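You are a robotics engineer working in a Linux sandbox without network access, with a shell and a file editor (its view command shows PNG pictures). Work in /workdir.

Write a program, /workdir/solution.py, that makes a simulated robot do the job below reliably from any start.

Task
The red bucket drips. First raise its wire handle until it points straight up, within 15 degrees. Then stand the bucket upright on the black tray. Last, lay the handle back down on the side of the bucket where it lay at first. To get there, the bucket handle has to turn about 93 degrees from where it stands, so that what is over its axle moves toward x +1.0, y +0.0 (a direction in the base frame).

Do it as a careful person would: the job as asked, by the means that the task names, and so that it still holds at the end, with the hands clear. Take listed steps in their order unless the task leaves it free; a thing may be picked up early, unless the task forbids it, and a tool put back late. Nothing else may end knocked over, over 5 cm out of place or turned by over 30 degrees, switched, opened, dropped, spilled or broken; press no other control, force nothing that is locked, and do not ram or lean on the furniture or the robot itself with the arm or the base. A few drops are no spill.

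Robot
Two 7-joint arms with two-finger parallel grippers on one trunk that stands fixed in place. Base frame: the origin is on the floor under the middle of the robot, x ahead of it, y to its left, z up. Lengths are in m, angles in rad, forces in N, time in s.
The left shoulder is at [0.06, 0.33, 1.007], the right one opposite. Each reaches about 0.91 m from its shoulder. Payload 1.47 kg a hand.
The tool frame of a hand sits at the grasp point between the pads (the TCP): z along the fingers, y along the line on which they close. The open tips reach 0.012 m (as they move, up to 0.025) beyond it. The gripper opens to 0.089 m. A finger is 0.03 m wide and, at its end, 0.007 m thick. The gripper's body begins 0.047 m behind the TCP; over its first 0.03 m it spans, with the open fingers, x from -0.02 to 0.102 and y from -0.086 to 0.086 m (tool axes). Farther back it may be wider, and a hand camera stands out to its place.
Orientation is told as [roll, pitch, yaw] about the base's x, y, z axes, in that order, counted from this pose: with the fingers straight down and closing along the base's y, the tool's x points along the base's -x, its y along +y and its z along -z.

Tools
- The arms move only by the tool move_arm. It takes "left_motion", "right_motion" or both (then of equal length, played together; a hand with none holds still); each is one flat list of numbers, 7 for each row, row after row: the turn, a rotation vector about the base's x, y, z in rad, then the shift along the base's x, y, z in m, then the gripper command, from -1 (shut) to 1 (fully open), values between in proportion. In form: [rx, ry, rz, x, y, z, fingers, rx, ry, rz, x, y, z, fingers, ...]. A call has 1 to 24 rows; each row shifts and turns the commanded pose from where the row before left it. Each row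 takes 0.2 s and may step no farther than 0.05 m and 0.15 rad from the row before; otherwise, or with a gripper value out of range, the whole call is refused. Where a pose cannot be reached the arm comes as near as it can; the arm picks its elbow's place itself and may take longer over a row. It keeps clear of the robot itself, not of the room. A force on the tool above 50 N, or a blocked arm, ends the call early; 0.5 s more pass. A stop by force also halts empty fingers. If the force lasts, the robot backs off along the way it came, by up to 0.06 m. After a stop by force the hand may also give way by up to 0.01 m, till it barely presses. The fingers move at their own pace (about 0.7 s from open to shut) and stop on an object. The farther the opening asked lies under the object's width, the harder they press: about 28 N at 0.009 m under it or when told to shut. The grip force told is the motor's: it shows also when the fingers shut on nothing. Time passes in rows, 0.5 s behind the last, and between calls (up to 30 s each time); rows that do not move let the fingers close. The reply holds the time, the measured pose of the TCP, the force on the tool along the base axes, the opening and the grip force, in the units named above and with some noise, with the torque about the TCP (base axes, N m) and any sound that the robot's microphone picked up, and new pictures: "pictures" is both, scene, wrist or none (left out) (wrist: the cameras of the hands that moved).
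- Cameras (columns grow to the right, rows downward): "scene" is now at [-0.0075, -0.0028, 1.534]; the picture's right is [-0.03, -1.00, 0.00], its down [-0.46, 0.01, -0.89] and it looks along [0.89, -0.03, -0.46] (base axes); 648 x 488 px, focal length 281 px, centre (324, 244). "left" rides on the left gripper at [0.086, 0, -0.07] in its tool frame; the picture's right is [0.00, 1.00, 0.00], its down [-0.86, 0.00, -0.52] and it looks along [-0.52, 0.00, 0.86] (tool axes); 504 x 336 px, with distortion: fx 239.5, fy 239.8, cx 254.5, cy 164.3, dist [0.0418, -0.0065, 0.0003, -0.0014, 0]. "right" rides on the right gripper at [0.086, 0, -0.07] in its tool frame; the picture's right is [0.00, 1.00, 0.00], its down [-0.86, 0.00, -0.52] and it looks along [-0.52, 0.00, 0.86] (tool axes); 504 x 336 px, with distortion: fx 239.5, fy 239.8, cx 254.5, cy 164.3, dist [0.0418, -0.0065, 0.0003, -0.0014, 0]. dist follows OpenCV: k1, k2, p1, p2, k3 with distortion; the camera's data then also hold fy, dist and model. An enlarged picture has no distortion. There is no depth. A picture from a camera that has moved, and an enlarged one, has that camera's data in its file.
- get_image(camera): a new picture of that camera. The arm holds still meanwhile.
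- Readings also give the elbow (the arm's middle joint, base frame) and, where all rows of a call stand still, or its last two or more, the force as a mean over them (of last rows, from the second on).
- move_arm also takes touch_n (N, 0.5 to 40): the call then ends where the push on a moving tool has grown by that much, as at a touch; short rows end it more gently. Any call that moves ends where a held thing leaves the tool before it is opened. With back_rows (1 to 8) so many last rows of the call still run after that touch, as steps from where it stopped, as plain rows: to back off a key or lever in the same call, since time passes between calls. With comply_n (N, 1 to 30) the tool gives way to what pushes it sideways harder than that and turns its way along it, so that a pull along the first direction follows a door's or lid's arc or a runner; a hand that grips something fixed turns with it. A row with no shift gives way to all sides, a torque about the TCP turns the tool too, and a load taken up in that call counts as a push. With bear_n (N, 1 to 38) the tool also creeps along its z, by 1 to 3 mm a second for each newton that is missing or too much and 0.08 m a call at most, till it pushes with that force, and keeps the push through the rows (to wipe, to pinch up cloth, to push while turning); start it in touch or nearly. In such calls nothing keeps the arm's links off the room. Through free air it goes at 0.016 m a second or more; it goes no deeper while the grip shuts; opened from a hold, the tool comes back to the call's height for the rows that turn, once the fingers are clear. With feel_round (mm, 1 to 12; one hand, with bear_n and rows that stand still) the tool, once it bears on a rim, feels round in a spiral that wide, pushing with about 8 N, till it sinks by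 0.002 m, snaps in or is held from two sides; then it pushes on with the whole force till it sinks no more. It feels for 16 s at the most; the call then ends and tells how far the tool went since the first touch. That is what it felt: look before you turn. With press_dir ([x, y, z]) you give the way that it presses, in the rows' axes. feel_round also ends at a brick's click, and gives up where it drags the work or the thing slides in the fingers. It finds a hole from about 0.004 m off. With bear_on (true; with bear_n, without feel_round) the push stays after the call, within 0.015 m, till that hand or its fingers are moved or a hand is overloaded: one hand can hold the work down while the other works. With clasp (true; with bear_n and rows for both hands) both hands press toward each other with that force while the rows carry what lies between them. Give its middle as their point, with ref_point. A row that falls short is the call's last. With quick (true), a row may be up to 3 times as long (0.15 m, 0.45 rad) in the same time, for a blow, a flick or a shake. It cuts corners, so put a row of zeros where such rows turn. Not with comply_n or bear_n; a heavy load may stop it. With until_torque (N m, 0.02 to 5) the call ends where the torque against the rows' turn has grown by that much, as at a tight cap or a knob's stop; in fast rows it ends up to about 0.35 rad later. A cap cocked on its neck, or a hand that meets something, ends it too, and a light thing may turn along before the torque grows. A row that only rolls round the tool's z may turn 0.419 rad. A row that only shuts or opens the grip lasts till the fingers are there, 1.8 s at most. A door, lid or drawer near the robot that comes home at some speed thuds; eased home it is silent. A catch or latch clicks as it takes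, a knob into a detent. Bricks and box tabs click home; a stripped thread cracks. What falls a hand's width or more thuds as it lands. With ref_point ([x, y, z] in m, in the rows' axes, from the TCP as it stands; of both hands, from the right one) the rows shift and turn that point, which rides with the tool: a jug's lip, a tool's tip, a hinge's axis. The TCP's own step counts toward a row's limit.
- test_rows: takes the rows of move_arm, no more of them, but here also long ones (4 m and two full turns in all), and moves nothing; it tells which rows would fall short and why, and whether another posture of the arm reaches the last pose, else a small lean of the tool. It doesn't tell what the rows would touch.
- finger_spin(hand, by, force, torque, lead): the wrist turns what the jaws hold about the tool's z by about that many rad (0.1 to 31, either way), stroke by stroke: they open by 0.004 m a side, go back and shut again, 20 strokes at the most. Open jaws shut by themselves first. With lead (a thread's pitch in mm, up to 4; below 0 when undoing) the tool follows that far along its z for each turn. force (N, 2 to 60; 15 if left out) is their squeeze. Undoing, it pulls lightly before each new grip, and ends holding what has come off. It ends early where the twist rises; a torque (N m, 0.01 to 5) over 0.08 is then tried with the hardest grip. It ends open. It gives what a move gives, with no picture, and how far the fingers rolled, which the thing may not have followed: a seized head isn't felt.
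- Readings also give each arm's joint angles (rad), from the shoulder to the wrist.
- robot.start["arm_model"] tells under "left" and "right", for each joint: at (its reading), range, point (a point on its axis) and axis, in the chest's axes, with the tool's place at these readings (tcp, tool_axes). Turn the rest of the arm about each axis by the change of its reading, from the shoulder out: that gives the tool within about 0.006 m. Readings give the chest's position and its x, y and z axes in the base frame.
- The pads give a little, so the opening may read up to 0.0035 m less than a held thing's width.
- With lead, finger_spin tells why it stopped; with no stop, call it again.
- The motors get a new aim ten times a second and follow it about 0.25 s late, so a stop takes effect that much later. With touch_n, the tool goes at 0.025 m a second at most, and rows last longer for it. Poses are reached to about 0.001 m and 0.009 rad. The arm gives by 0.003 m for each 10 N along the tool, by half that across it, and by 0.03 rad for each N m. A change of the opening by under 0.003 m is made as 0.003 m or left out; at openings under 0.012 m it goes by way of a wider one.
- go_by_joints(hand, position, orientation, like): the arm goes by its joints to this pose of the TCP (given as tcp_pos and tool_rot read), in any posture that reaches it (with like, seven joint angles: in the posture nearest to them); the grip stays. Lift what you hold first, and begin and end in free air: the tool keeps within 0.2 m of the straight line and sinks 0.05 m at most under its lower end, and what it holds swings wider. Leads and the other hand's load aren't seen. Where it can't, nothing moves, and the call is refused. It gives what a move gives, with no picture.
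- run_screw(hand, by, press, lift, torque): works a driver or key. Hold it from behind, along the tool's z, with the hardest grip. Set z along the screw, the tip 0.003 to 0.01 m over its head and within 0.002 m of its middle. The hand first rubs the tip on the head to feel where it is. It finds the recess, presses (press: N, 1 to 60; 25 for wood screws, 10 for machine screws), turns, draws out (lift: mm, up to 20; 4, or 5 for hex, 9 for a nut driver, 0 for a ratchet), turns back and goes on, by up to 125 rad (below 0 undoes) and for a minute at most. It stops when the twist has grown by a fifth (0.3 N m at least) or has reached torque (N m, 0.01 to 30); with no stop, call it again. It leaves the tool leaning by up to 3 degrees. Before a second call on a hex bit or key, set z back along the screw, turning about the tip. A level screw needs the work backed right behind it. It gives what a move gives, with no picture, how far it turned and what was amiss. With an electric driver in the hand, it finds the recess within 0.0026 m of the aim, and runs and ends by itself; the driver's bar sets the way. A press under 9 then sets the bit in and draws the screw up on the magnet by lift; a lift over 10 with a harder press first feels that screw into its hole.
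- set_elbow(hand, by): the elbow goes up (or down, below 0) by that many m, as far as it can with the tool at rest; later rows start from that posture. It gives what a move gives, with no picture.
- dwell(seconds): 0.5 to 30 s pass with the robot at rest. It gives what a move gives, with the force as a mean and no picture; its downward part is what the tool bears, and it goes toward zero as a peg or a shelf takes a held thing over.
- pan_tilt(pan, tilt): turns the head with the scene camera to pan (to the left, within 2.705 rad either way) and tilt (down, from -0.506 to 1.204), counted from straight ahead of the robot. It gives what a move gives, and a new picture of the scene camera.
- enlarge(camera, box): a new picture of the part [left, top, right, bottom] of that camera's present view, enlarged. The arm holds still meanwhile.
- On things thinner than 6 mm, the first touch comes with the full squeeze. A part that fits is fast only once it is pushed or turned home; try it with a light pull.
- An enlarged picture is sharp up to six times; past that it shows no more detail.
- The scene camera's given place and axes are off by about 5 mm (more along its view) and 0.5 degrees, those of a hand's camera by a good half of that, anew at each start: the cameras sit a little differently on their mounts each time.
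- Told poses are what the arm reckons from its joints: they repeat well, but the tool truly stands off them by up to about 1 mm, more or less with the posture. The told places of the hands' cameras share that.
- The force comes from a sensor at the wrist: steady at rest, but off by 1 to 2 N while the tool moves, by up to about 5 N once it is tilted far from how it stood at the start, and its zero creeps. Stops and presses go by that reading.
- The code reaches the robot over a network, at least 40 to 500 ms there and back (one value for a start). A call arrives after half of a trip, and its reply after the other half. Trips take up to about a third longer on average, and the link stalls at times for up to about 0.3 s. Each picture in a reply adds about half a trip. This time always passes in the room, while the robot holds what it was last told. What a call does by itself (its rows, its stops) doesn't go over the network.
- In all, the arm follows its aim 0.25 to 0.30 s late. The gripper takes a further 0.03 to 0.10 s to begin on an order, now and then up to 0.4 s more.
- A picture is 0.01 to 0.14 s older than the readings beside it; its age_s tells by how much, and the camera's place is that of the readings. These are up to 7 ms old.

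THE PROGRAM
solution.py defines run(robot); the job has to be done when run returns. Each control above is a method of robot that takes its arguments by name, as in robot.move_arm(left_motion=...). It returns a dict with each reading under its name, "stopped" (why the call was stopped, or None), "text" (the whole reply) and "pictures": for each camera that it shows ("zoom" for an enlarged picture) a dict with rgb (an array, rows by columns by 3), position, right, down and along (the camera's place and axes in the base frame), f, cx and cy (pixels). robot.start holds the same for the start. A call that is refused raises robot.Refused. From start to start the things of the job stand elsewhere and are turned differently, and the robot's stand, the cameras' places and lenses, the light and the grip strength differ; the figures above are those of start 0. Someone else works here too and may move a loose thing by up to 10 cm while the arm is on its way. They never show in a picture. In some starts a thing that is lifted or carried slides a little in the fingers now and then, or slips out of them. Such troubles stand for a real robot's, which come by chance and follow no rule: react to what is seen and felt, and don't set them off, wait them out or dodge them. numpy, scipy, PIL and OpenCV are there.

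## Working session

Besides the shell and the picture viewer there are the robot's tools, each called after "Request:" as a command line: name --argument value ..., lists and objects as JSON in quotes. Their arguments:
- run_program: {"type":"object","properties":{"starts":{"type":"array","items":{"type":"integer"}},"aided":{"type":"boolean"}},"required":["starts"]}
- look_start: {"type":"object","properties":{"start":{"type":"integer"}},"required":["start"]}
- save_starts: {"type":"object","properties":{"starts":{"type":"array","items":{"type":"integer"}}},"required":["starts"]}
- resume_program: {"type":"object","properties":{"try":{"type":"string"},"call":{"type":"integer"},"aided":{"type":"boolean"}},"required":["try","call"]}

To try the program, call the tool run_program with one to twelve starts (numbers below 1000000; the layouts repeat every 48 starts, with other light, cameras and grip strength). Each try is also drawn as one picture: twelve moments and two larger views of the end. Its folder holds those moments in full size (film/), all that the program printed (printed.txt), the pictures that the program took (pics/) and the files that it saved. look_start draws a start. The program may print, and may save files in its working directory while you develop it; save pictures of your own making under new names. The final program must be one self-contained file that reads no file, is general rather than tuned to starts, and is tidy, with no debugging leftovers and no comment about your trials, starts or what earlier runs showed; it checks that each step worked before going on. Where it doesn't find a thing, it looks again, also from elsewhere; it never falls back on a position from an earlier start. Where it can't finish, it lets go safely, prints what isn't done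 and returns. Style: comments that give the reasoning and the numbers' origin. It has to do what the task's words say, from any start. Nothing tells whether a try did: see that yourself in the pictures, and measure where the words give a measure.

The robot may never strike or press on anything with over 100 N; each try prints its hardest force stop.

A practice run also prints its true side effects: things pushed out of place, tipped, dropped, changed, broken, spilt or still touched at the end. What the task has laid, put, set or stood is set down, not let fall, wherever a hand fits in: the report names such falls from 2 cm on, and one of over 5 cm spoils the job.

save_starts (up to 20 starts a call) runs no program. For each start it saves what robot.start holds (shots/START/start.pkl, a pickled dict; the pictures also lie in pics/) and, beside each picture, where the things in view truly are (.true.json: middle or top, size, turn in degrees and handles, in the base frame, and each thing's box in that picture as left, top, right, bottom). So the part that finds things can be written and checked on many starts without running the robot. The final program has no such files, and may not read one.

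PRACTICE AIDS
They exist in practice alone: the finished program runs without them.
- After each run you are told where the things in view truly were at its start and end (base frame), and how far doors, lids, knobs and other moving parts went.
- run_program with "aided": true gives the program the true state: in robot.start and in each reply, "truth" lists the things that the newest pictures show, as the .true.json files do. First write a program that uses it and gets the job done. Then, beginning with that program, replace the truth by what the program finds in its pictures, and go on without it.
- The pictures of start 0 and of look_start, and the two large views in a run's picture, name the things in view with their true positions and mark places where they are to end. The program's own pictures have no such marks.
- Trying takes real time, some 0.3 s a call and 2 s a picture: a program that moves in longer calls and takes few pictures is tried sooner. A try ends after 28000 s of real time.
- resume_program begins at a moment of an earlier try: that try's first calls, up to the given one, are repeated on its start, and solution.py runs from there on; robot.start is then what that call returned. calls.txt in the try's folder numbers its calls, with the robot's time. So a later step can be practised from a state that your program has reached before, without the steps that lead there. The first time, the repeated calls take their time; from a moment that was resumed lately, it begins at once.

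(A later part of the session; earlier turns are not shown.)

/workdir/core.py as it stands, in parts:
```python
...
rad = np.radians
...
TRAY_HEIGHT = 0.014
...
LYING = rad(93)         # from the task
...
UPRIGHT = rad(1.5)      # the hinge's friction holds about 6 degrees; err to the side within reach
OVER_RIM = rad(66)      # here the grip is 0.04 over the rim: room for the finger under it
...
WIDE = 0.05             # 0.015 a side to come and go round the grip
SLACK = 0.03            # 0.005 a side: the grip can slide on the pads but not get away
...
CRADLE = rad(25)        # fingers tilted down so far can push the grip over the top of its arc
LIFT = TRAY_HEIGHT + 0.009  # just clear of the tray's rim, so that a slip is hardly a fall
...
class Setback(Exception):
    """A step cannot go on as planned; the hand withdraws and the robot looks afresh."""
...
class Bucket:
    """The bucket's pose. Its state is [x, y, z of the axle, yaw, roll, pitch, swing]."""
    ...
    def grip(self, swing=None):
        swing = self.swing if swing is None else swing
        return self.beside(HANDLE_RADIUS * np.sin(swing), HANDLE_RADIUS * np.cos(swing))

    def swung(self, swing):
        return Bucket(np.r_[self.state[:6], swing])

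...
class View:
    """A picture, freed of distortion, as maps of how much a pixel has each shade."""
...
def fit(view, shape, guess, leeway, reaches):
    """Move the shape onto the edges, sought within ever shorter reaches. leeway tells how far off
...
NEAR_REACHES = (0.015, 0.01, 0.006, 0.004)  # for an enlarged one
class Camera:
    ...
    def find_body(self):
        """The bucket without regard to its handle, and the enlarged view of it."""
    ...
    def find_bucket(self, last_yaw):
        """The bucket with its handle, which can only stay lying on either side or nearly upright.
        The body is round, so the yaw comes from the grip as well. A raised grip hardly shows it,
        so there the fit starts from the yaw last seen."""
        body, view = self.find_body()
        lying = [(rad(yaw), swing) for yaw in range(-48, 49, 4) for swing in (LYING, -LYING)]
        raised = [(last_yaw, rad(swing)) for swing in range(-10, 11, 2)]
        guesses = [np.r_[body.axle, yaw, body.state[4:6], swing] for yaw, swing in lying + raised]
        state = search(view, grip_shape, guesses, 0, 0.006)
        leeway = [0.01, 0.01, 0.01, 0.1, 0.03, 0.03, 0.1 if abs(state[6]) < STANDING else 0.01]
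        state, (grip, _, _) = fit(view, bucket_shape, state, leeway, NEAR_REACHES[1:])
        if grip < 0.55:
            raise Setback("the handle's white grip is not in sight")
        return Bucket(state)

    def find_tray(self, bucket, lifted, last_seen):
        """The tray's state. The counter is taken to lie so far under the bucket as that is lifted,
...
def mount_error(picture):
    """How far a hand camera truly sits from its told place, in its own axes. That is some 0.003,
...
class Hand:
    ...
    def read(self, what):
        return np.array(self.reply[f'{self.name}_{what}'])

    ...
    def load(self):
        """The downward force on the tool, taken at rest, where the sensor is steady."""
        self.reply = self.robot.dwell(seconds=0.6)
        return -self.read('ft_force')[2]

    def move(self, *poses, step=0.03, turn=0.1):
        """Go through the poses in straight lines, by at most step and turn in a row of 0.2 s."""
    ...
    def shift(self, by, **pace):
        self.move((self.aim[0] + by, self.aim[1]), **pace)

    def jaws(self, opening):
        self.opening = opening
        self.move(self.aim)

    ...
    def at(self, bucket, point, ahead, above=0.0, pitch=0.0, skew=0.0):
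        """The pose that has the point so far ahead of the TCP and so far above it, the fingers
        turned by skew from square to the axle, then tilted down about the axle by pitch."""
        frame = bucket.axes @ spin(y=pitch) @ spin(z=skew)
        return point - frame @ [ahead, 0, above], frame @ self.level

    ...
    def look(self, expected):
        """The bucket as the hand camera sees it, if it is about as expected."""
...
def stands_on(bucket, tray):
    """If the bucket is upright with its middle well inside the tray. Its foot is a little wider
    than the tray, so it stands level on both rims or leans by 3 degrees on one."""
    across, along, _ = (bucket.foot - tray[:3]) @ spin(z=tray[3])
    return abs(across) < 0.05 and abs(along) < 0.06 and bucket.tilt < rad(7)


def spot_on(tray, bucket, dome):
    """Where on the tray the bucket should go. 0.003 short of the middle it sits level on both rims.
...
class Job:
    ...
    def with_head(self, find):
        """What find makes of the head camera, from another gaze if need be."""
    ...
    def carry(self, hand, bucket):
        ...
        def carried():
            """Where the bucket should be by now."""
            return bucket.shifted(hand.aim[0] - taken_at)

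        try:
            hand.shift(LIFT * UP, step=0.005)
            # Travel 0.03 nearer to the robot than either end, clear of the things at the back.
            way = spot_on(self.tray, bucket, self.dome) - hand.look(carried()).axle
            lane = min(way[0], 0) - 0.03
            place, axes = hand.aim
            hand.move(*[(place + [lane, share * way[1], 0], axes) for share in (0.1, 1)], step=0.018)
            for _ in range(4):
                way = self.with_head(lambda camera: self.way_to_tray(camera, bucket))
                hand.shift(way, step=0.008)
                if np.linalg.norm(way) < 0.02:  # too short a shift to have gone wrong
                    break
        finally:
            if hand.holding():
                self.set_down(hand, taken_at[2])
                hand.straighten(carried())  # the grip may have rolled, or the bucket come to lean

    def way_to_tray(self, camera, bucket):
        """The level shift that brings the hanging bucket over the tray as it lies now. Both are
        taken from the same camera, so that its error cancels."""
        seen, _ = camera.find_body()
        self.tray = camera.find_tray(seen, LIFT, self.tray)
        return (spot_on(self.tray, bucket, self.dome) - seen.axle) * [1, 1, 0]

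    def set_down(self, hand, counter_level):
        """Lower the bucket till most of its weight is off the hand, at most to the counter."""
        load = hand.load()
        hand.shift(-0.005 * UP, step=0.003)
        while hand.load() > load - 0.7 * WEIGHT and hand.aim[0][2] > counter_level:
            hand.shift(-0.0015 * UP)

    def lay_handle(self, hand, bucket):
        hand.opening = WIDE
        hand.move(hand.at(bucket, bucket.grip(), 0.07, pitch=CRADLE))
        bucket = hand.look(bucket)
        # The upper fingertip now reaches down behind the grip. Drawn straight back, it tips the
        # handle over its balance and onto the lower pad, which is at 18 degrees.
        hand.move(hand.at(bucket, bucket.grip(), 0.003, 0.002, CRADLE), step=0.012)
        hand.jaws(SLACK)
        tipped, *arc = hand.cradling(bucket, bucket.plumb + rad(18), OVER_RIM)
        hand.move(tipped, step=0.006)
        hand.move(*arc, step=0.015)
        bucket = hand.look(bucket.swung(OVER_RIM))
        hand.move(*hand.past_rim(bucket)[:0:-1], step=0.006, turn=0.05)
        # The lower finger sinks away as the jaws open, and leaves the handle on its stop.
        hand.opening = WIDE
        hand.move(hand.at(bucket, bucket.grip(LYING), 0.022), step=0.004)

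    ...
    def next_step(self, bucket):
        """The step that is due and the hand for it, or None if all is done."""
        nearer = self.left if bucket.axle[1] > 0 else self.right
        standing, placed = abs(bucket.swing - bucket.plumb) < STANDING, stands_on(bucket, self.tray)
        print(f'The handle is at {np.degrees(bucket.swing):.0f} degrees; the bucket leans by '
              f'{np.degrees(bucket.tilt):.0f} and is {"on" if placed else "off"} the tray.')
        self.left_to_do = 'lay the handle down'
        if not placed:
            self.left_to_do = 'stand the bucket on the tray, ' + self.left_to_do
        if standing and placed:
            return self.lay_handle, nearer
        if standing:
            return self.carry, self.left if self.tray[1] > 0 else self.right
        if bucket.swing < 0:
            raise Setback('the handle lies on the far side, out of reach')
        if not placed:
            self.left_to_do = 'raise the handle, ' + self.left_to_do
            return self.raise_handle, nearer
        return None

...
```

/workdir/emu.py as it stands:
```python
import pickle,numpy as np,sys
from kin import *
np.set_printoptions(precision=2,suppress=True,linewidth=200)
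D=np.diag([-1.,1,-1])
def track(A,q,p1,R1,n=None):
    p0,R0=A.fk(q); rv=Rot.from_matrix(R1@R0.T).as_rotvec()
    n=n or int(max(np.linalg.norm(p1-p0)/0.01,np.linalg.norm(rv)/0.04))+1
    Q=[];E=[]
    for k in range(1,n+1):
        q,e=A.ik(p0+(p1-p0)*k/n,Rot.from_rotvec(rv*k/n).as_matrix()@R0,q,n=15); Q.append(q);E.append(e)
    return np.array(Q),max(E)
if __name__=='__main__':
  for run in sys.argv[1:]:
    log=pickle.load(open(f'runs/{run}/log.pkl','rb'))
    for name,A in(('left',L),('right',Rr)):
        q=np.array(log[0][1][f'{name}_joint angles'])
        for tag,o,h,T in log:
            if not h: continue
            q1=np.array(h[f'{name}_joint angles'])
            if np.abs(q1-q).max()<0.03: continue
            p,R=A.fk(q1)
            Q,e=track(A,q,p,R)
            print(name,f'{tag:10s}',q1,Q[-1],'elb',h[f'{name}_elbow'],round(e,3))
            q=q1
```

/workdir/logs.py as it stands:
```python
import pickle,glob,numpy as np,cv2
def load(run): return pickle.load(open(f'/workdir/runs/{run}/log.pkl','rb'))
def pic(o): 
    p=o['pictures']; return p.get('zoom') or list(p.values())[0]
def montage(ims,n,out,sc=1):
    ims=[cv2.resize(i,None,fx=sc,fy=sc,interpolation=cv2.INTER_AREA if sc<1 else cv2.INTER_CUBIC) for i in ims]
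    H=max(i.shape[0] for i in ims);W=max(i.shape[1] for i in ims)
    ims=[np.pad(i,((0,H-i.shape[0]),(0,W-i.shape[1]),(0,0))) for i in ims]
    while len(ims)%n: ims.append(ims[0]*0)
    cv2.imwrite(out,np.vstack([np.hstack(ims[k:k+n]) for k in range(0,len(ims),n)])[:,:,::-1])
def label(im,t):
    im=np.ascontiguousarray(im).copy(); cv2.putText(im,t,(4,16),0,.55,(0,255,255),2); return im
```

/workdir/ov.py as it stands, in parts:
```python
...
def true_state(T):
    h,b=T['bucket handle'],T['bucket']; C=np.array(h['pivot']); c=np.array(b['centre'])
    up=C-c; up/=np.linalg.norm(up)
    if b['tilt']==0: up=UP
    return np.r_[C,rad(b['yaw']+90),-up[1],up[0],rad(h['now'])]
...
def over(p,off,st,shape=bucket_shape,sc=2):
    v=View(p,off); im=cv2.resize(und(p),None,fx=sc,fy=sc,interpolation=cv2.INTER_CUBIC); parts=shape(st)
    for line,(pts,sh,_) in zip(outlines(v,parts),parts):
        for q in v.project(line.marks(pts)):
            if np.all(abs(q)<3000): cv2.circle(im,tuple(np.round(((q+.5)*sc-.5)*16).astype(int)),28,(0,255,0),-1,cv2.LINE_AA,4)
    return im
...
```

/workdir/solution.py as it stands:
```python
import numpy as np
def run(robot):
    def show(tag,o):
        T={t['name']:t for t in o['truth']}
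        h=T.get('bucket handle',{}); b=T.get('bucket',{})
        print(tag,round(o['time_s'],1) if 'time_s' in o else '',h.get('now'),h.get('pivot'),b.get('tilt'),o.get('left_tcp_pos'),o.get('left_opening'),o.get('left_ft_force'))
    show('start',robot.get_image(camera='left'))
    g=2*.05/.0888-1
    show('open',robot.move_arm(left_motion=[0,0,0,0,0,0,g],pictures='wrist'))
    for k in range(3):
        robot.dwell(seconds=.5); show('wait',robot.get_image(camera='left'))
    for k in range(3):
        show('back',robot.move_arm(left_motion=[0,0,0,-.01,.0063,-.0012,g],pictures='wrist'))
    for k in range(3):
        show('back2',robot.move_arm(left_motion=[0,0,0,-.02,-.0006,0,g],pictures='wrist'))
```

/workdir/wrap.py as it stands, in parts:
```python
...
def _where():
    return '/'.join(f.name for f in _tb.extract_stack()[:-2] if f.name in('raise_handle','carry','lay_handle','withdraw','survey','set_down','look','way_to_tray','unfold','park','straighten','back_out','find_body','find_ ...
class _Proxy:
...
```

```bash
cd /workdir && cp core.py core_v3.py && python3 - <<'E'
s=open('core.py').read()
def rep(a,b):
    global s
    assert s.count(a)==1,(s.count(a),a)
    s=s.replace(a,b)
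rep('''            for _ in range(4):
                way = self.with_head(lambda camera: self.way_to_tray(camera, bucket))
                hand.shift(way, step=0.008)
''','''            for _ in range(4):
                seen = self.find_at_tray(LIFT)
                way = (spot_on(self.tray, bucket, self.dome) - seen.axle) * [1, 1, 0]
                hand.shift(way, step=0.008)
''')
a=s.index("    def way_to_tray"); b=s.index("    def set_down")
s=s[:a].rstrip('\n')+'''
        # On the tray's rims the bucket is not steady enough to leave its handle standing alone,
        # which might fall to the far side. So check with the grip in hand, and go straight on.
        if not stands_on(self.find_at_tray(TRAY_HEIGHT), self.tray):
            raise Setback('the bucket has not come to stand on the tray')
        print('The bucket stands on the tray.')
        self.left_to_do = 'lay the handle down'
        seen = hand.look(carried())
        hand.jaws(SLACK)
        self.lay_handle(hand, seen)

    def find_at_tray(self, lifted):
        """Find the held bucket, which is given back, and the tray as it lies now. Both are taken
        from the same camera, so that its error cancels."""
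        def find(camera):
            bucket, _ = camera.find_body()
            self.tray = camera.find_tray(bucket, lifted, self.tray)
            return bucket

        return self.with_head(find)

'''+s[b:]
rep('''    def lay_handle(self, hand, bucket):
        hand.opening = WIDE
        hand.move(hand.at(bucket, bucket.grip(), 0.07, pitch=CRADLE))
        bucket = hand.look(bucket)
        # The upper fingertip now reaches down behind the grip. Drawn straight back, it tips the
        # handle over its balance and onto the lower pad, which is at 18 degrees.
        hand.move(hand.at(bucket, bucket.grip(), 0.003, 0.002, CRADLE), step=0.012)
        hand.jaws(SLACK)
''','''    def reach_and_lay_handle(self, hand, bucket):
        hand.opening = WIDE
        hand.move(hand.at(bucket, bucket.grip(), 0.07, pitch=CRADLE))
        self.lay_handle(hand, hand.look(bucket))

    def lay_handle(self, hand, bucket):
        # The upper fingertip now reaches down behind the grip. Drawn straight back, it tips the
        # handle over its balance and onto the lower pad, which is at 18 degrees.
        hand.move(hand.at(bucket, bucket.grip(), 0.003, 0.001, CRADLE), step=0.012)
        hand.jaws(SLACK)
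        bucket = hand.look(bucket)
''')
rep("return self.lay_handle, nearer","return self.reach_and_lay_handle, nearer")
rep('''        if bucket.swing < 0:
            raise Setback('the handle lies on the far side, out of reach')
''','')
rep('''        """The bucket with its handle, which can only stay lying on either side or nearly upright.
        The body is round, so the yaw comes from the grip as well. A raised grip hardly shows it,
        so there the fit starts from the yaw last seen."""''','''        """The bucket with its handle, which can only stay lying or nearly upright. The body is
        round, so the yaw comes from the grip as well. A raised grip hardly shows it, so there the
        fit starts from the yaw last seen."""''')
rep("lying = [(rad(yaw), swing) for yaw in range(-48, 49, 4) for swing in (LYING, -LYING)]","lying = [(rad(yaw), LYING) for yaw in range(-48, 49, 4)]")
open('core.py','w').write(s)
E
cat fake.py
```

```text
"""Kinematic dry run of core.py's motions (no vision)."""
import importlib,sys,json,numpy as np
from kin import L,Rr,Rot,S
from emu import track
import core
from core import *
np.set_printoptions(precision=2,suppress=True,linewidth=220)
PAR=np.array([-0.0527, -0.1221, 0.527, 0.0934, 0.1106, -0.2363, -0.3551, 0.0173, 0.1818, 0.2577])
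def step(A,q,p0,R0,p1,R1,par=PAR):
    mid=A.rng.mean(1); half=np.diff(A.rng,axis=1)[:,0]/2; W=np.exp(par[:7]); rv=Rot.from_matrix(R1@R0.T).as_rotvec()
    sc=min(1,max(np.linalg.norm(p1-p0)/.04,np.linalg.norm(rv)/.12))
    for k in(.5,1):
        p=p0+(p1-p0)*k; R=Rot.from_rotvec(rv*k).as_matrix()@R0
        for it in range(4):
            pp,RR,P,Ax=A.fk(q,True); e=np.r_[p-pp,0.3*Rot.from_matrix(R@RR.T).as_rotvec()]
            J=np.vstack([np.cross(Ax,pp-P).T,0.3*Ax.T]); u=(q-mid)/half
            g=(-par[7]*u-par[8]*np.sign(u)*np.maximum(par[9]-(half-abs(q-mid)),0))*(it==0)*NULL(sc)
            Jp=(J/W).T@np.linalg.inv((J/W)@J.T+1e-5*np.eye(6)); d=g+Jp@(e-J@g)
            q=np.clip(q+d*min(1,.3/(abs(d).max()+1e-9)),A.rng[:,0],A.rng[:,1])
        if np.linalg.norm(e)>1e-3: q,_=A.ik(p,R,q,n=10,margin=0)
    return q,np.linalg.norm(A.fk(q)[0]-p1)
NULL=lambda sc:sc
class Fake:
    Refused=RuntimeError
    def __init__(s):
        s.A={'left':L,'right':Rr}; s.q={n:np.array(S[f'{n}_joint angles']) for n in s.A}
        s.cmd={n:s.A[n].fk(s.q[n]) for n in s.A}; s.op={n:.0888 for n in s.A}; s.rec=[]; s.tag=''; s.f=0
        s.start=s.reply(); s.start['pictures']={'left':None,'right':None}
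    def reply(s):
        o={'stopped':None}
        for n,A in s.A.items():
            p,R,P,_=A.fk(s.q[n],True)
            o.update({n+'_tcp_pos':p,n+'_tool_rot':Rot.from_matrix(R@DOWNWARD).as_euler('xyz'),n+'_opening':s.op[n],n+'_ft_force':[0,0,s.f],n+'_elbow':P[3],n+'_joint angles':s.q[n]})
        return o
    def note(s,n,e):
        A=s.A[n]; q=s.q[n]; p,R,P,Ax=A.fk(q,True)
        J=np.vstack([np.cross(Ax,p-P).T,0.3*Ax.T])
        s.rec.append(dict(tag=s.tag,n=n,q=q.copy(),e=e,p=p,el=P[3],wr=P[4],sv=np.linalg.svd(J)[1][-1],lim=np.minimum(q-A.rng[:,0],A.rng[:,1]-q)))
    def move_arm(s,pictures=None,**k):
        (key,m),=k.items(); n=key.split('_')[0]
        for r in np.reshape(m,(-1,7)):
            p,R=s.cmd[n]; s.cmd[n]=p+r[3:6],Rot.from_rotvec(r[:3]).as_matrix()@R
            s.q[n],e=step(s.A[n],s.q[n],p,R,*s.cmd[n]); s.note(n,e)
            s.op[n]=max((r[6]+1)/2*.0888,.0203)
        return s.reply()
    def dwell(s,seconds): s.f+=.7; return s.reply()
    def go_by_joints(s,hand,position,orientation,like):
        s.q[hand],e=s.A[hand].ik(*s.cmd[hand],np.array([-1.45,0.34,2.31,0.74,-0.48,2.58,-1.1])); return s.reply()
    def pan_tilt(s,**k): pass
    def set_elbow(s,hand,by):
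        A=s.A[hand]; q=s.q[hand]; z=A.fk(q,True)[2][3][2]+by
        for _ in range(200):
            pp,RR,P,Ax=A.fk(q,True)
            if abs(P[3][2]-z)<.002: break
            v=np.linalg.svd(np.vstack([np.cross(Ax,pp-P).T,0.3*Ax.T]))[2][-1]*.01
            if (A.fk(q+v,True)[2][3][2]-P[3][2])*(z-P[3][2])<0: v=-v
            q,e=A.ik(*s.cmd[hand],q+v)
        s.q[hand]=q; return s.reply()
core.mount_error=lambda p:np.zeros(3)
core.Hand.look=lambda s,e:e
def dry(b,byaw,t,tyaw):
    r=Fake(); job=Job(r); tray=np.r_[t,COUNTER_Z,rad(tyaw)]
    B=Bucket(np.r_[b,COUNTER_Z+AXLE_HEIGHT,rad(byaw),0,0,LYING])
    T=Bucket(np.r_[t,COUNTER_Z+AXLE_HEIGHT+TRAY_HEIGHT,rad(byaw),0,0,UPRIGHT])
    seq=iter([(B,tray),(B.swung(UPRIGHT),tray),(T,tray),(T.swung(LYING),tray)])
    def survey():
        x=next(seq); r.tag={LYING:'raise',UPRIGHT:'carry'}[x[0].swing] if x[0] is not T else 'lay'
        job.tray=tray
        return x[0]
    job.survey=survey
    job.way_to_tray=lambda cam,bk,*a:(tray[:3]-(job.left if t[1]>0 else job.right).aim[0])*[1,1,0]
    import io,contextlib
    f=io.StringIO()
    with contextlib.redirect_stdout(f):
        try: job.do()
        except StopIteration: pass
    return r.rec,[l for l in f.getvalue().split('\n') if l and not l.startswith('The handle')]
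def summary(rec):
    s=''
    for tag in('raise','carry','lay'):
        R=[k for k in rec if k['tag']==tag]
        if not R: continue
        lim=np.min([k['lim'] for k in R],0); dq=max(np.abs(a['q']-b['q']).max() for a,b in zip(R,R[1:]))
        s+=f"{tag} {R[0]['n'][0]} sv{min(k['sv'] for k in R):.3f} lim{lim.min():.2f}q{lim.argmin()+1} e{max(k['e'] for k in R)*1000:3.0f} dq{dq:.2f} elx{max([k['el'][0] for k in R if k['el'][2]<1.1]+[-1]):5.2f} q1end{R[-1]['q'][0]:5.2f} | "
    return s
def layout(n):
    T={t['name']:t for t in json.load(open(f'/workdir/shots/{n}/pics/000_scene.true.json'))['things']}
    b,t=T['bucket'],T['serving tray']
    return b['centre'][:2],b['yaw']+90,t['centre'][:2],(t['yaw']+180)%180-90
def one(c):
    rec,msg=dry(*(layout(c) if isinstance(c,int) else c)); return f'{str(c):40s}'+summary(rec)+str(msg or '')
CASES=[10,20,36,17,37,47,14,26,31,2,((.63,-.15),0,(.56,.33),0),((.53,-.15),0,(.47,.16),0),((.53,-.15),0,(.50,.25),0),((.53,-.15),0,(.52,.06),0),((.63,-.2),15,(.56,.12),0),((.63,-.2),-15,(.56,.22),0),((.69,-.3),0,(.66,.2),0),((.55,-.1),0,(.66,.2),0),((.63,.01),0,(.66,.3),0),((.63,-.25),0,(.63,-.01),0),((.68,-.1),0,(.67,.42),0)]
if __name__=='__main__':
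    from multiprocessing import Pool
    for l in Pool().map(one,CASES): print(l)
```

```bash
cd /workdir && python3 - <<'E'
s=open('fake.py').read()
s=s.replace("seq=iter([(B,tray),(B.swung(UPRIGHT),tray),(T,tray),(T.swung(LYING),tray)])","seq=iter([(B,tray),(B.swung(UPRIGHT),tray),(T.swung(LYING),tray)])")
s=s.replace("""    job.way_to_tray=lambda cam,bk,*a:(tray[:3]-(job.left if t[1]>0 else job.right).aim[0])*[1,1,0]
""","""    job.find_at_tray=lambda lifted:Bucket(np.r_[(job.left if t[1]>0 else job.right).aim[0][:2]+[.008,0],T.state[2:]])
    lay=job.lay_handle
    def lay2(h,b): r.tag='lay'; lay(h,b)
    job.lay_handle=lay2
""")
s=s.replace("not l.startswith('The handle')","not l.startswith('The ') and not l.startswith('Done')")
open('fake.py','w').write(s)
E
python3 fake.py | sed 's/raise.*| carry/carry/' | cut -c1-210
```

```text
10                                      carry l sv0.117 lim0.19q3 e  0 dq0.53 elx 0.29 q1end-1.06 | lay l sv0.097 lim0.08q3 e  0 dq0.17 elx 0.23 q1end-1.33 | 
20                                      carry l sv0.086 lim0.20q3 e  0 dq0.31 elx 0.24 q1end-1.27 | lay l sv0.089 lim0.27q4 e  0 dq0.21 elx 0.17 q1end-1.76 | 
36                                      carry l sv0.052 lim0.21q3 e  0 dq0.22 elx 0.21 q1end-0.80 | lay l sv0.076 lim0.25q2 e  0 dq0.14 elx 0.09 q1end-1.62 | 
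17                                      carry l sv0.112 lim0.20q3 e  0 dq0.51 elx 0.27 q1end-1.28 | lay l sv0.090 lim0.13q3 e  0 dq0.17 elx 0.17 q1end-1.47 | 
37                                      carry l sv0.094 lim0.20q3 e  0 dq0.29 elx 0.26 q1end-1.23 | lay l sv0.088 lim0.16q3 e  0 dq0.18 elx 0.18 q1end-1.57 | 
47                                      carry l sv0.096 lim0.20q3 e  0 dq0.37 elx 0.24 q1end-1.04 | lay l sv0.105 lim0.13q3 e  0 dq0.17 elx 0.15 q1end-1.40 | 
14                                      carry l sv0.087 lim0.20q3 e  0 dq0.21 elx 0.23 q1end-1.22 | lay l sv0.094 lim0.16q3 e  0 dq0.16 elx 0.19 q1end-1.53 | 
26                                      carry l sv0.076 lim0.21q3 e  0 dq0.14 elx 0.33 q1end-1.25 | lay l sv0.086 lim0.37q2 e  0 dq0.21 elx 0.18 q1end-1.89 | 
31                                      carry l sv0.089 lim0.20q3 e  0 dq0.21 elx 0.23 q1end-1.33 | lay l sv0.092 lim0.21q4 e  0 dq0.19 elx 0.16 q1end-1.78 | 
2                                       carry l sv0.073 lim0.20q3 e  0 dq0.21 elx 0.22 q1end-1.18 | lay l sv0.077 lim0.30q2 e  0 dq0.19 elx 0.03 q1end-1.74 | 
((0.63, -0.15), 0, (0.56, 0.33), 0)     carry l sv0.100 lim0.20q3 e  0 dq0.31 elx 0.24 q1end-1.38 | lay l sv0.076 lim0.06q2 e  0 dq0.19 elx 0.14 q1end-1.77 | 
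((0.53, -0.15), 0, (0.47, 0.16), 0)     carry l sv0.117 lim0.19q3 e  0 dq0.53 elx 0.28 q1end-1.05 | lay l sv0.096 lim0.00q3 e  0 dq0.16 elx 0.23 q1end-1.24 | 
((0.53, -0.15), 0, (0.5, 0.25), 0)      carry l sv0.117 lim0.19q3 e  0 dq0.53 elx 0.29 q1end-1.20 | lay l sv0.057 lim0.00q3 e  0 dq0.69 elx 0.34 q1end-1.20 | 
((0.53, -0.15), 0, (0.52, 0.06), 0)     carry l sv0.117 lim0.19q3 e  0 dq0.53 elx 0.29 q1end-0.85 | lay l sv0.116 lim0.05q3 e  0 dq0.15 elx 0.27 q1end-1.29 | 
((0.63, -0.2), 15, (0.56, 0.12), 0)     carry l sv0.095 lim0.20q3 e  0 dq0.69 elx 0.27 q1end-0.92 | lay l sv0.107 lim0.00q3 e  0 dq0.20 elx 0.22 q1end-1.21 | 
((0.63, -0.2), -15, (0.56, 0.22), 0)    carry l sv0.080 lim0.20q3 e  0 dq0.21 elx 0.22 q1end-1.29 | lay l sv0.080 lim0.13q2 e  0 dq0.17 elx 0.17 q1end-1.78 | 
((0.69, -0.3), 0, (0.66, 0.2), 0)       carry l sv0.008 lim0.00q4 e181 dq0.46 elx 0.19 q1end-1.02 | ['Setback: the left hand fell short of its goal.', 'While letting go, the left hand fell short of its goal.', 
((0.55, -0.1), 0, (0.66, 0.2), 0)       carry l sv0.092 lim0.20q3 e  0 dq0.35 elx 0.27 q1end-0.97 | lay l sv0.100 lim0.22q3 e  0 dq0.17 elx 0.25 q1end-1.55 | 
((0.63, 0.01), 0, (0.66, 0.3), 0)       carry l sv0.081 lim0.23q2 e  0 dq0.13 elx 0.23 q1end-1.22 | lay l sv0.087 lim0.30q2 e  0 dq0.22 elx 0.19 q1end-1.75 | 
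((0.63, -0.25), 0, (0.63, -0.01), 0)    carry r sv0.130 lim0.21q2 e  0 dq0.12 elx 0.21 q1end-0.68 | lay r sv0.082 lim0.10q3 e  0 dq0.16 elx 0.19 q1end-1.35 | 
((0.68, -0.1), 0, (0.67, 0.42), 0)      carry l sv0.076 lim0.21q3 e  0 dq0.14 elx 0.33 q1end-1.28 | lay l sv0.075 lim0.41q2 e  0 dq0.19 elx 0.17 q1end-1.98 | 
```

```bash
cd /workdir && sed -i "s/'way_to_tray'/'find_at_tray'/" wrap.py && cat core.py wrap.py > solution.py
```

```text
(no output)
```

Request:
run_program --starts '[1004,1011,1018,1044,1028]' --aided true

```text
start 1004: the program ran to its end; ended at 114 s after 96 calls; force stops 0; side effects: none; picture: runs/021_start1004/film.png
truly, at the start (base frame, m): bucket handle middle [0.547, -0.15, 1.186], turned to 93.0 degrees (shut 93.0, open -93.0); bucket middle [0.68, -0.15, 1.08], turned -90.0 degrees; serving tray middle [0.661, 0.157, 0.955], turned -87.0 degrees; igniter button middle [0.545, -0.312, 0.887], slid to -0.0 (shut 0.0, open 0.004)
truly, at the end (base frame, m): bucket handle middle [0.525, 0.16, 1.2], turned to 93.0 degrees (shut 93.0, open -93.0); bucket middle [0.657, 0.159, 1.094], turned -90.0 degrees; serving tray middle [0.661, 0.157, 0.955], turned -87.0 degrees
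truly, parts that move: bucket handle turns from 93 (shut) to -93 (open) degrees: 93 at the start, 0.1 to 93 on the way, 93 at the end; igniter button slides from 0 (shut) to 4 (open) mm: -0 at the start, -0 to -0 on the way, -0 at the end; fifth wall cupboard door turns from 0 (shut) to 100 (open) degrees: 0 at the start, 0 to 0 on the way, 0 at the end; right counter drawer slides from 0 (shut) to 328 (open) mm: 0 at the start, 0 to 0 on the way, 0 at the end; salt box lid turns from 0 (shut) to 85 (open) degrees: -0 at the start, -0 to -0 on the way, -0 at the end; counter bin lid turns from 0 (shut) to 80 (open) degrees: -0 at the start, -0 to -0 on the way, -0 at the end; fourth wall cupboard door turns from 0 (shut) to 100 (open) degrees: 0 at the start, 0 to 0 on the way, 0 at the end
The handle is at 93 degrees; the bucket leans by 0 and is off the tray.
The handle is at 2 degrees; the bucket leans by 1 and is off the tray.
The bucket stands on the tray.
The handle is at 93 degrees; the bucket leans by 0 and is on the tray.
Done.

start 1011: the program ran to its end; ended at 151 s after 101 calls; force stops 0; side effects: none; picture: runs/021_start1011/film.png
truly, at the start (base frame, m): bucket handle middle [0.497, -0.2, 1.186], turned to 93.0 degrees (shut 93.0, open -93.0); bucket middle [0.63, -0.2, 1.08], turned -90.0 degrees; serving tray middle [0.614, 0.232, 0.955], turned -95.0 degrees; igniter button middle [0.495, -0.362, 0.887], slid to -0.0 (shut 0.0, open 0.004); flowered tea towel loop middle [0.501, 0.47, 0.868], turned -90.0 degrees
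truly, at the end (base frame, m): bucket handle middle [0.475, 0.21, 1.188], turned to 93.0 degrees (shut 93.0, open -93.0); bucket middle [0.613, 0.209, 1.09], turned -90.0 degrees; serving tray middle [0.614, 0.232, 0.955], turned -95.0 degrees; fourth wall cupboard door middle [0.725, 0.245, 1.592], turned to 0.0 degrees (shut 0.0, open 100.0)
truly, parts that move: bucket handle turns from 93 (shut) to -93 (open) degrees: 93 at the start, -5.6 to 93 on the way, 93 at the end; igniter button slides from 0 (shut) to 4 (open) mm: -0 at the start, -0 to -0 on the way, -0 at the end; fourth wall cupboard door turns from 0 (shut) to 100 (open) degrees: 0 at the start, 0 to 0 on the way, 0 at the end; third wall cupboard door turns from 0 (shut) to 100 (open) degrees: 0 at the start, 0 to 0 on the way, 0 at the end; fifth wall cupboard door turns from 0 (shut) to 100 (open) degrees: 0 at the start, 0 to 0 on the way, 0 at the end; right counter drawer slides from 0 (shut) to 328 (open) mm: 0 at the start, 0 to 0 on the way, 0 at the end; salt box lid turns from 0 (shut) to 85 (open) degrees: -0 at the start, -0 to -0 on the way, -0 at the end; counter bin lid turns from 0 (shut) to 80 (open) degrees: -0 at the start, -0 to -0 on the way, -0 at the end
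The handle is at 93 degrees; the bucket leans by 0 and is off the tray.
The handle is at 3 degrees; the bucket leans by 0 and is off the tray.
The bucket stands on the tray.
The handle is at 93 degrees; the bucket leans by 3 and is on the tray.
Done.

start 1018: the program ran to its end; ended at 137 s after 91 calls; force stops 0; side effects: none; picture: runs/021_start1018/film.png
truly, at the start (base frame, m): bucket handle middle [0.397, -0.15, 1.186], turned to 93.0 degrees (shut 93.0, open -93.0); bucket middle [0.53, -0.15, 1.08], turned -90.0 degrees; serving tray middle [0.522, 0.161, 0.955], turned 83.0 degrees; igniter button middle [0.395, -0.312, 0.887], slid to -0.0 (shut 0.0, open 0.004); butter dish middle [0.575, -0.465, 0.989], turned -65.0 degrees; bicycle tea towel middle [0.544, -0.49, 0.961], its own corners [[0.387, -0.312, 0.869], [0.387, -0.669, 0.867], [0.753, -0.665, 0.977], [0.755, -0.309, 0.977]], 85% lying open; counter bin lid middle [0.707, 0.295, 1.238], turned to -0.0 degrees (shut 0.0, open 80.0); flowered tea towel loop middle [0.401, 0.52, 0.868], turned -90.0 degrees; cooker lid middle [0.625, -0.496, 0.974], turned to -0.0 degrees (shut 0.0, open 91.0)
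truly, at the end (base frame, m): bucket handle middle [0.386, 0.162, 1.2], turned to 93.0 degrees (shut 93.0, open -93.0); bucket middle [0.519, 0.162, 1.094], turned -90.0 degrees; serving tray middle [0.522, 0.161, 0.955], turned 83.0 degrees; fourth wall cupboard door middle [0.625, 0.295, 1.592], turned to 0.0 degrees (shut 0.0, open 100.0); counter bin lid middle [0.707, 0.295, 1.238], turned to -0.0 degrees (shut 0.0, open 80.0); third wall cupboard door middle [0.626, 0.684, 1.591], turned to 0.0 degrees (shut 0.0, open 100.0); butter dish middle [0.575, -0.465, 0.989], turned -65.0 degrees
truly, parts that move: bucket handle turns from 93 (shut) to -93 (open) degrees: 93 at the start, 1.1 to 93 on the way, 93 at the end; igniter button slides from 0 (shut) to 4 (open) mm: -0 at the start, -0 to -0 on the way, -0 at the end; counter bin lid turns from 0 (shut) to 80 (open) degrees: -0 at the start, -0 to -0 on the way, -0 at the end; cooker lid turns from 0 (shut) to 91 (open) degrees: -0 at the start, -0 to -0 on the way, -0 at the end; fourth wall cupboard door turns from 0 (shut) to 100 (open) degrees: 0 at the start, 0 to 0 on the way, 0 at the end; third wall cupboard door turns from 0 (shut) to 100 (open) degrees: 0 at the start, 0 to 0 on the way, 0 at the end; fifth wall cupboard door turns from 0 (shut) to 100 (open) degrees: 0 at the start, 0 to 0 on the way, 0 at the end; right counter drawer slides from 0 (shut) to 328 (open) mm: 0 at the start, 0 to 0 on the way, 0 at the end
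The handle is at 93 degrees; the bucket leans by 0 and is off the tray.
The handle is at 2 degrees; the bucket leans by 1 and is off the tray.
The bucket stands on the tray.
The handle is at 93 degrees; the bucket leans by 0 and is on the tray.
Done.

start 1044: the program ran to its end; ended at 145 s after 94 calls; force stops 0; side effects: none; picture: runs/021_start1044/film.png
truly, at the start (base frame, m): bucket handle middle [0.554, -0.199, 1.186], turned to 93.0 degrees (shut 93.0, open -93.0); bucket middle [0.687, -0.204, 1.08], turned -92.0 degrees; serving tray middle [0.709, 0.115, 0.955], turned -90.0 degrees; igniter button middle [0.545, -0.362, 0.887], slid to -0.0 (shut 0.0, open 0.004); flowered tea towel loop middle [0.551, 0.47, 0.868], turned -90.0 degrees
truly, at the end (base frame, m): bucket handle middle [0.575, 0.111, 1.2], turned to 93.0 degrees (shut 93.0, open -93.0); bucket middle [0.707, 0.105, 1.094], turned -93.0 degrees; serving tray middle [0.709, 0.115, 0.955], turned -90.0 degrees
truly, parts that move: bucket handle turns from 93 (shut) to -93 (open) degrees: 93 at the start, 1.6 to 93 on the way, 93 at the end; igniter button slides from 0 (shut) to 4 (open) mm: -0 at the start, -0 to -0 on the way, -0 at the end; fifth wall cupboard door turns from 0 (shut) to 100 (open) degrees: 0 at the start, 0 to 0 on the way, 0 at the end; right counter drawer slides from 0 (shut) to 328 (open) mm: 0 at the start, 0 to 0 on the way, 0 at the end; salt box lid turns from 0 (shut) to 85 (open) degrees: -0 at the start, -0 to -0 on the way, -0 at the end; counter bin lid turns from 0 (shut) to 80 (open) degrees: -0 at the start, -0 to -0 on the way, -0 at the end; fourth wall cupboard door turns from 0 (shut) to 100 (open) degrees: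 0 at the start, 0 to 0 on the way, 0 at the end; left counter drawer slides from 0 (shut) to 328 (open) mm: 0 at the start, 0 to 0 on the way, 0 at the end
The handle is at 93 degrees; the bucket leans by 0 and is off the tray.
The handle is at 3 degrees; the bucket leans by 0 and is off the tray.
The bucket stands on the tray.
The handle is at 93 degrees; the bucket leans by 0 and is on the tray.
Done.

start 1028: the program ran to its end; ended at 141 s after 96 calls; force stops 0; side effects: none; picture: runs/021_start1028/film.png
truly, at the start (base frame, m): bucket handle middle [0.497, -0.15, 1.186], turned to 93.0 degrees (shut 93.0, open -93.0); bucket middle [0.63, -0.15, 1.08], turned -90.0 degrees; serving tray middle [0.63, 0.308, 0.955], turned -96.0 degrees; igniter button middle [0.495, -0.312, 0.887], slid to -0.0 (shut 0.0, open 0.004); flowered tea towel loop middle [0.501, 0.52, 0.868], turned -90.0 degrees; bicycle tea towel middle [0.644, -0.49, 0.961], its own corners [[0.487, -0.312, 0.869], [0.487, -0.669, 0.867], [0.853, -0.665, 0.977], [0.855, -0.309, 0.977]], 85% lying open; butter dish middle [0.675, -0.465, 0.989], turned -65.0 degrees
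truly, at the end (base frame, m): bucket handle middle [0.474, 0.293, 1.203], turned to 93.0 degrees (shut 93.0, open -93.0); bucket middle [0.602, 0.293, 1.091], turned -90.0 degrees; serving tray middle [0.63, 0.308, 0.955], turned -96.0 degrees; fourth wall cupboard door middle [0.725, 0.295, 1.592], turned to 0.0 degrees (shut 0.0, open 100.0)
truly, parts that move: bucket handle turns from 93 (shut) to -93 (open) degrees: 93 at the start, 1.1 to 93 on the way, 93 at the end; igniter button slides from 0 (shut) to 4 (open) mm: -0 at the start, -0 to -0 on the way, -0 at the end; fourth wall cupboard door turns from 0 (shut) to 100 (open) degrees: 0 at the start, 0 to 0 on the way, 0 at the end; fifth wall cupboard door turns from 0 (shut) to 100 (open) degrees: 0 at the start, 0 to 0 on the way, 0 at the end; right counter drawer slides from 0 (shut) to 328 (open) mm: 0 at the start, 0 to 0 on the way, 0 at the end; salt box lid turns from 0 (shut) to 85 (open) degrees: -0 at the start, -0 to -0 on the way, -0 at the end; counter bin lid turns from 0 (shut) to 80 (open) degrees: -0 at the start, -0 to -0 on the way, -0 at the end; spray bottle trigger turns from 0 (shut) to 20 (open) degrees: -0 at the start, -0 to -0 on the way, -0 at the end
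The handle is at 93 degrees; the bucket leans by 1 and is off the tray.
The handle is at 3 degrees; the bucket leans by 1 and is off the tray.
The bucket stands on the tray.
The handle is at 93 degrees; the bucket leans by 3 and is on the tray.
Done.
```

```bash
cd /workdir && for s in 1011 1028; do sed -n '/carry.straighten.look/,/withdraw/p' runs/021_start$s/trace.txt | sed 's/ q \[.*//; s/bucket_shape \[[^]]*\]//;s/body_shape \[[^]]*\]//' | cut -c1-220; echo; done; for s in 1004 1011 1018 1044 1028; do grep "find_at_tray" runs/021_start$s/trace.txt | sed 's/.*_shape//' | cut -c1-170 | sed -n 3,6p;  done
```

```text
   fit#75 carry/straighten/look  m [0.94, 0.84, 0.0] err [11.2  0.8  2.4  0.3  0.5  2.8  6.8] griperr [ 1.2 -0.6  2.1] true swing -3.1 foot [  8.2 -23.4] tilt 3
#76 118.3 carry/straighten move l tcp [ 608.4  212.4 1347.6] F [1.8 0.9 1.1] op 20.4
   fit#79 carry/find_at_tray/find_body  m [0.73, 0.88] err [ 2.3  6.   2.9 -0.  -0.7  0.9  5.5] griperr [-9.2  7.9  2.9] true swing -5.5 foot [  8.1 -22.4] tilt 3
   fit#81 carry/find_at_tray/find_tray tray_shape [618.3 238.6 946.4  -5.5] m [0.95]
   fit#82 carry/look  m [0.94, 0.84, 0.0] err [12.7  0.   1.9  0.6  0.4  3.2  8. ] griperr [ 0.6 -1.1  1.9] true swing -5.5 foot [  8.1 -22.4] tilt 3
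#83 123.7 carry move l tcp [ 608.3  212.3 1347.6] F [1.2 1.3 1.5] op 29.9
#84 126.2 carry/lay_handle move l tcp [ 609.8  210.3 1349. ] F [0.9 0.9 2.1] op 29.9
#85 127.2 carry/lay_handle move l tcp [ 609.8  210.  1349.1] F [1.  0.4 2.2] op 29.9
   fit#86 carry/lay_handle/look  m [0.87, 0.92, 0.0] err [10.8  2.   1.1  0.5  0.2  3.3  6.8] griperr [2.  1.5 1.2] true swing -5.6 foot [  8.1 -22.4] tilt 3
#87 129.9 carry/lay_handle move l tcp [ 569.9  211.8 1346.2] F [1.2 0.4 1.6] op 29.9
#88 132.7 carry/lay_handle move l tcp [ 482.5  211.6 1268.5] F [0.8 0.2 1. ] op 30.4
   fit#89 carry/lay_handle/look  m [0.97, 0.71, 0.36] err [ 2.7 -1.9  5.3 -0.7  0.2  2.3  3.9] griperr [ 1.  -0.5  1.6] true swing 61.3 foot [  8.2 -23.6] tilt 3
#90 137.0 carry/lay_handle move l tcp [ 442.7  211.7 1219.5] F [1.4 0.1 1.3] op 30.4
#91 139.1 carry/lay_handle move l tcp [ 442.7  211.8 1197. ] F [1.3 0.8 1.9] op 50.3
#92 140.1 withdraw move l tcp [ 442.7  211.8 1197.1] F [1.4 0.7 1.7] op 50.3

   fit#69 carry/straighten/look  m [0.91, 1.0, 0.0] err [1.3 1.  0.7 1.4 0.2 0.5 0.1] griperr [2.2 0.3 0.7] true swing 2.4 foot [-23.5 -17.5] tilt 1
#70 107.8 carry/straighten move l tcp [ 599.8  296.  1350.7] F [-0.1 -0.4  0.9] op 20.4
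   fit#73 carry/find_at_tray/find_body  m [0.92, 0.99] err [-8.9 -2.  -1.9  0.1  0.2  0.2 -2.5] griperr [-2.1 -2.6 -1.8] true swing 2.5 foot [-23.5 -17.5] tilt 1
   fit#75 carry/find_at_tray/find_tray tray_shape [623.1 308.  945.1  -6.7] m [0.95]
   fit#76 carry/look  m [0.92, 1.0, 0.0] err [ 1.3  1.   0.5  1.4  0.2  0.  -0. ] griperr [1.4 0.3 0.5] true swing 2.5 foot [-25.6 -17.8] tilt 1
#77 113.3 carry move l tcp [ 599.6  296.2 1349.9] F [ 0.3 -0.2  1.2] op 30.0
#78 115.8 carry/lay_handle move l tcp [ 600.8  292.6 1350.7] F [0.5 0.2 0.5] op 30.0
#79 116.8 carry/lay_handle move l tcp [ 600.5  292.2 1350.3] F [ 0.3 -0.1  0.5] op 30.0
   fit#80 carry/lay_handle/look  m [0.87, 0.65, 0.0] err [-2.8  5.2 -1.2  1.6  0.9  0.2 -2.1] griperr [ 3.1  2.8 -1.2] true swing 2.6 foot [-25.6 -17.8] tilt 1
#81 119.7 carry/lay_handle move l tcp [ 556.6  293.6 1347.6] F [ 0.3 -0.4 -0.2] op 30.0
#82 122.6 carry/lay_handle move l tcp [ 469.7  292.4 1271.8] F [0.1 0.2 0.3] op 30.0
   fit#83 carry/lay_handle/look  m [1.0, 0.79, 0.67] err [ 0.7  1.8 -1.   0.1  0.5 -0.4 -1. ] griperr [1.3 1.1 0.4] true swing 67.6 foot [-27.8 -18. ] tilt 2
#84 126.5 carry/lay_handle move l tcp [ 440.5  294.  1220.8] F [ 0.5 -0.2  0. ] op 30.0
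#85 128.6 carry/lay_handle move l tcp [ 440.3  294.  1197.7] F [0.1 0.1 0.7] op 50.0
#86 129.6 withdraw move l tcp [ 440.3  293.7 1197.9] F [0.2 0.  0.7] op 50.0

 [ 644.4  159.1 1227.3    0.     0.2   -0.1    0. ] m [0.89, 0.93] err [-9.6  0.1  9.3  0.   0.2 -0.1 -1.1] griperr [-7.1 -0.5  9.4] true swing 1.1 foot [-6.9  2.4] tilt 
 [651.  159.6 958.9   2.7] m [1.0]
 [ 649.7  160.1 1215.9   -0.     0.1    0.5    0. ] m [0.77, 0.93] err [-7.3  1.1  8.9 -0.   0.1  0.5 -1.9] griperr [-1.4  0.9  9. ] true swing 1.9 foot [-3.9  2.2] tilt 
 [653.1 159.9 956.8   2.7] m [1.0]
 [ 606.4  212.6 1218.4    0.     0.1   -0.9    0. ] m [0.84, 0.93] err [-2.6  4.6  2.4  0.   0.1 -0.9 -1.1] griperr [-2.   4.4  2.4] true swing 1.1 foot [ -2.9 -24.3] til
 [614.7 237.5 950.4  -5.4] m [0.97]
 [ 609.3  215.  1204.9   -0.    -0.7   -2.1    0. ] m [0.73, 0.88] err [ 2.3  6.   2.9 -0.  -0.7  0.9  5.5] griperr [-9.2  7.9  2.9] true swing -5.5 foot [  8.1 -22.4] ti
 [618.3 238.6 946.4  -5.5] m [0.95]
 [ 517.6  162.3 1211.5    0.     0.    -0.1    0. ] m [0.61, 0.97] err [-1.4  1.3 -3.5  0.   0.  -0.1 -1.5] griperr [ 2.1  1.2 -3.4] true swing 1.5 foot [3.  0.4] tilt 0
 [521.6 162.3 943.9  -7.1] m [0.94]
 [ 519.1  162.9 1203.3    0.     0.    -0.     0. ] m [0.61, 0.99] err [-0.9  0.9 -3.7  0.   0.  -0.  -1.6] griperr [ 3.1  0.8 -3.7] true swing 1.6 foot [ 2.1 -0.7] tilt 
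 [520.9 162.3 944.6  -7.1] m [0.94]
 [ 711.7  105.2 1228.4   -0.     0.1   -0.1    0. ] m [0.95, 0.95] err [ 4.7  1.2 11.4  3.   0.1 -0.1 -2.3] griperr [10.3  0.8 11.5] true swing 2.3 foot [ -2. -11.] tilt 
 [715.4 116.  960.3   0.3] m [1.0]
 [ 714.1  106.1 1218.8   -0.     0.     0.1    0. ] m [0.89, 0.93] err [ 6.1  1.1 11.8  3.   0.   0.1 -1.8] griperr [11.   0.8 11.9] true swing 1.8 foot [ -1. -10.] tilt 
 [716.  116.  959.8   0.3] m [0.99]
 [ 596.7  288.5 1213.5    0.1    0.1   -0.1    0. ] m [0.92, 0.99] err [-9.3 -1.5 -1.5  0.1  0.1 -0.1 -1.8] griperr [-5.1 -1.7 -1.4] true swing 1.8 foot [-22.  -20.4] til
 [622.8 307.8 945.5  -6.6] m [0.94]
 [ 598.1  291.  1204.1    0.1    0.2    0.7    0. ] m [0.92, 0.99] err [-8.9 -2.  -1.9  0.1  0.2  0.2 -2.5] griperr [-2.1 -2.6 -1.8] true swing 2.5 foot [-23.5 -17.5] til
 [623.1 308.  945.1  -6.7] m [0.95]
```

```bash
cd /workdir && cat > t_l.py <<'E'
from ov import *
np.set_printoptions(precision=1,suppress=True,linewidth=200)
U=np.r_[[1000]*3,[57.3]*4]
Lg=load('021_start1011'); off=mount_error(Lg[0][2]['pictures']['left'])
for lw in(.015,.03):
  for dp in(3,1,0):
    st=true_state(Lg[75][3])+np.r_[.001,0,.002,0,0,rad(dp),rad(dp+1.5)]
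    for k in(75,86,89):
        t=true_state(Lg[k][3]); g=st.copy()
        if k==89: g[6]=OVER_RIM
        st,m=fit(View(pic(Lg[k][2]),off),bucket_shape,g,[0.01,0.01,0.006,0.05,lw,lw,.05],(0.025,*NEAR_REACHES,0.003))
        print(lw,dp,k,(st-t)*U,np.round(m,2))
montage([over(pic(Lg[k][2]),off,true_state(Lg[k][3]),sc=1.1) for k in(75,86,89)],3,'v/m1.png')
E
python3 t_l.py
```

```text
0.015 3 75 [ 8.6  0.4  2.3 -0.6  0.4  2.4  5.3] [0.9 0.8 0. ]
0.015 3 86 [9.2 1.7 1.1 0.2 0.2 2.7 5.6] [0.8 0.9 0. ]
0.015 3 89 [ 1.7 -1.4  3.4 -0.5  0.2  1.4  2.2] [1.  0.7 0.6]
0.015 1 75 [ 3.3  0.4  2.  -0.3  0.3  0.9  2. ] [0.9 0.9 0. ]
0.015 1 86 [5.3 1.1 1.3 0.1 0.  1.2 2.7] [0.8 1.  0. ]
0.015 1 89 [ 1.1 -0.8  2.3 -0.3  0.3  0.9  1.2] [1.  0.8 0.7]
0.015 0 75 [ 0.7  0.4  2.  -0.2  0.3  0.2  0.4] [0.9 1.  0. ]
0.015 0 86 [ 3.4  0.9  1.3  0.  -0.1  0.4  1.2] [0.8 1.  0. ]
0.015 0 89 [ 1.  -0.7  2.1 -0.2  0.4  0.8  0.9] [1.  0.8 0.7]
0.03 3 75 [ 7.1  0.6  2.2 -0.5  0.5  1.9  4.4] [0.9 0.9 0. ]
0.03 3 86 [8.5 1.4 1.2 0.2 0.  2.4 5.1] [0.8 0.9 0. ]
0.03 3 89 [ 1.2 -0.8  2.4 -0.3  0.3  0.9  1.2] [1.  0.8 0.7]
0.03 1 75 [ 3.6  0.5  2.1 -0.4  0.5  0.9  1.9] [0.9 1.  0. ]
0.03 1 86 [ 5.7  1.1  1.2  0.  -0.   1.3  3. ] [0.8 1.  0. ]
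0.03 1 89 [ 1.1 -0.8  2.3 -0.3  0.3  0.8  1.1] [1.  0.8 0.7]
0.03 0 75 [ 1.6  0.4  2.  -0.3  0.4  0.4  0.8] [0.9 1.  0. ]
0.03 0 86 [ 4.3  1.   1.3 -0.1 -0.1  0.8  1.9] [0.8 1.  0. ]
0.03 0 89 [ 1.1 -0.8  2.2 -0.3  0.3  0.8  1.1] [1.  0.8 0.7]
```

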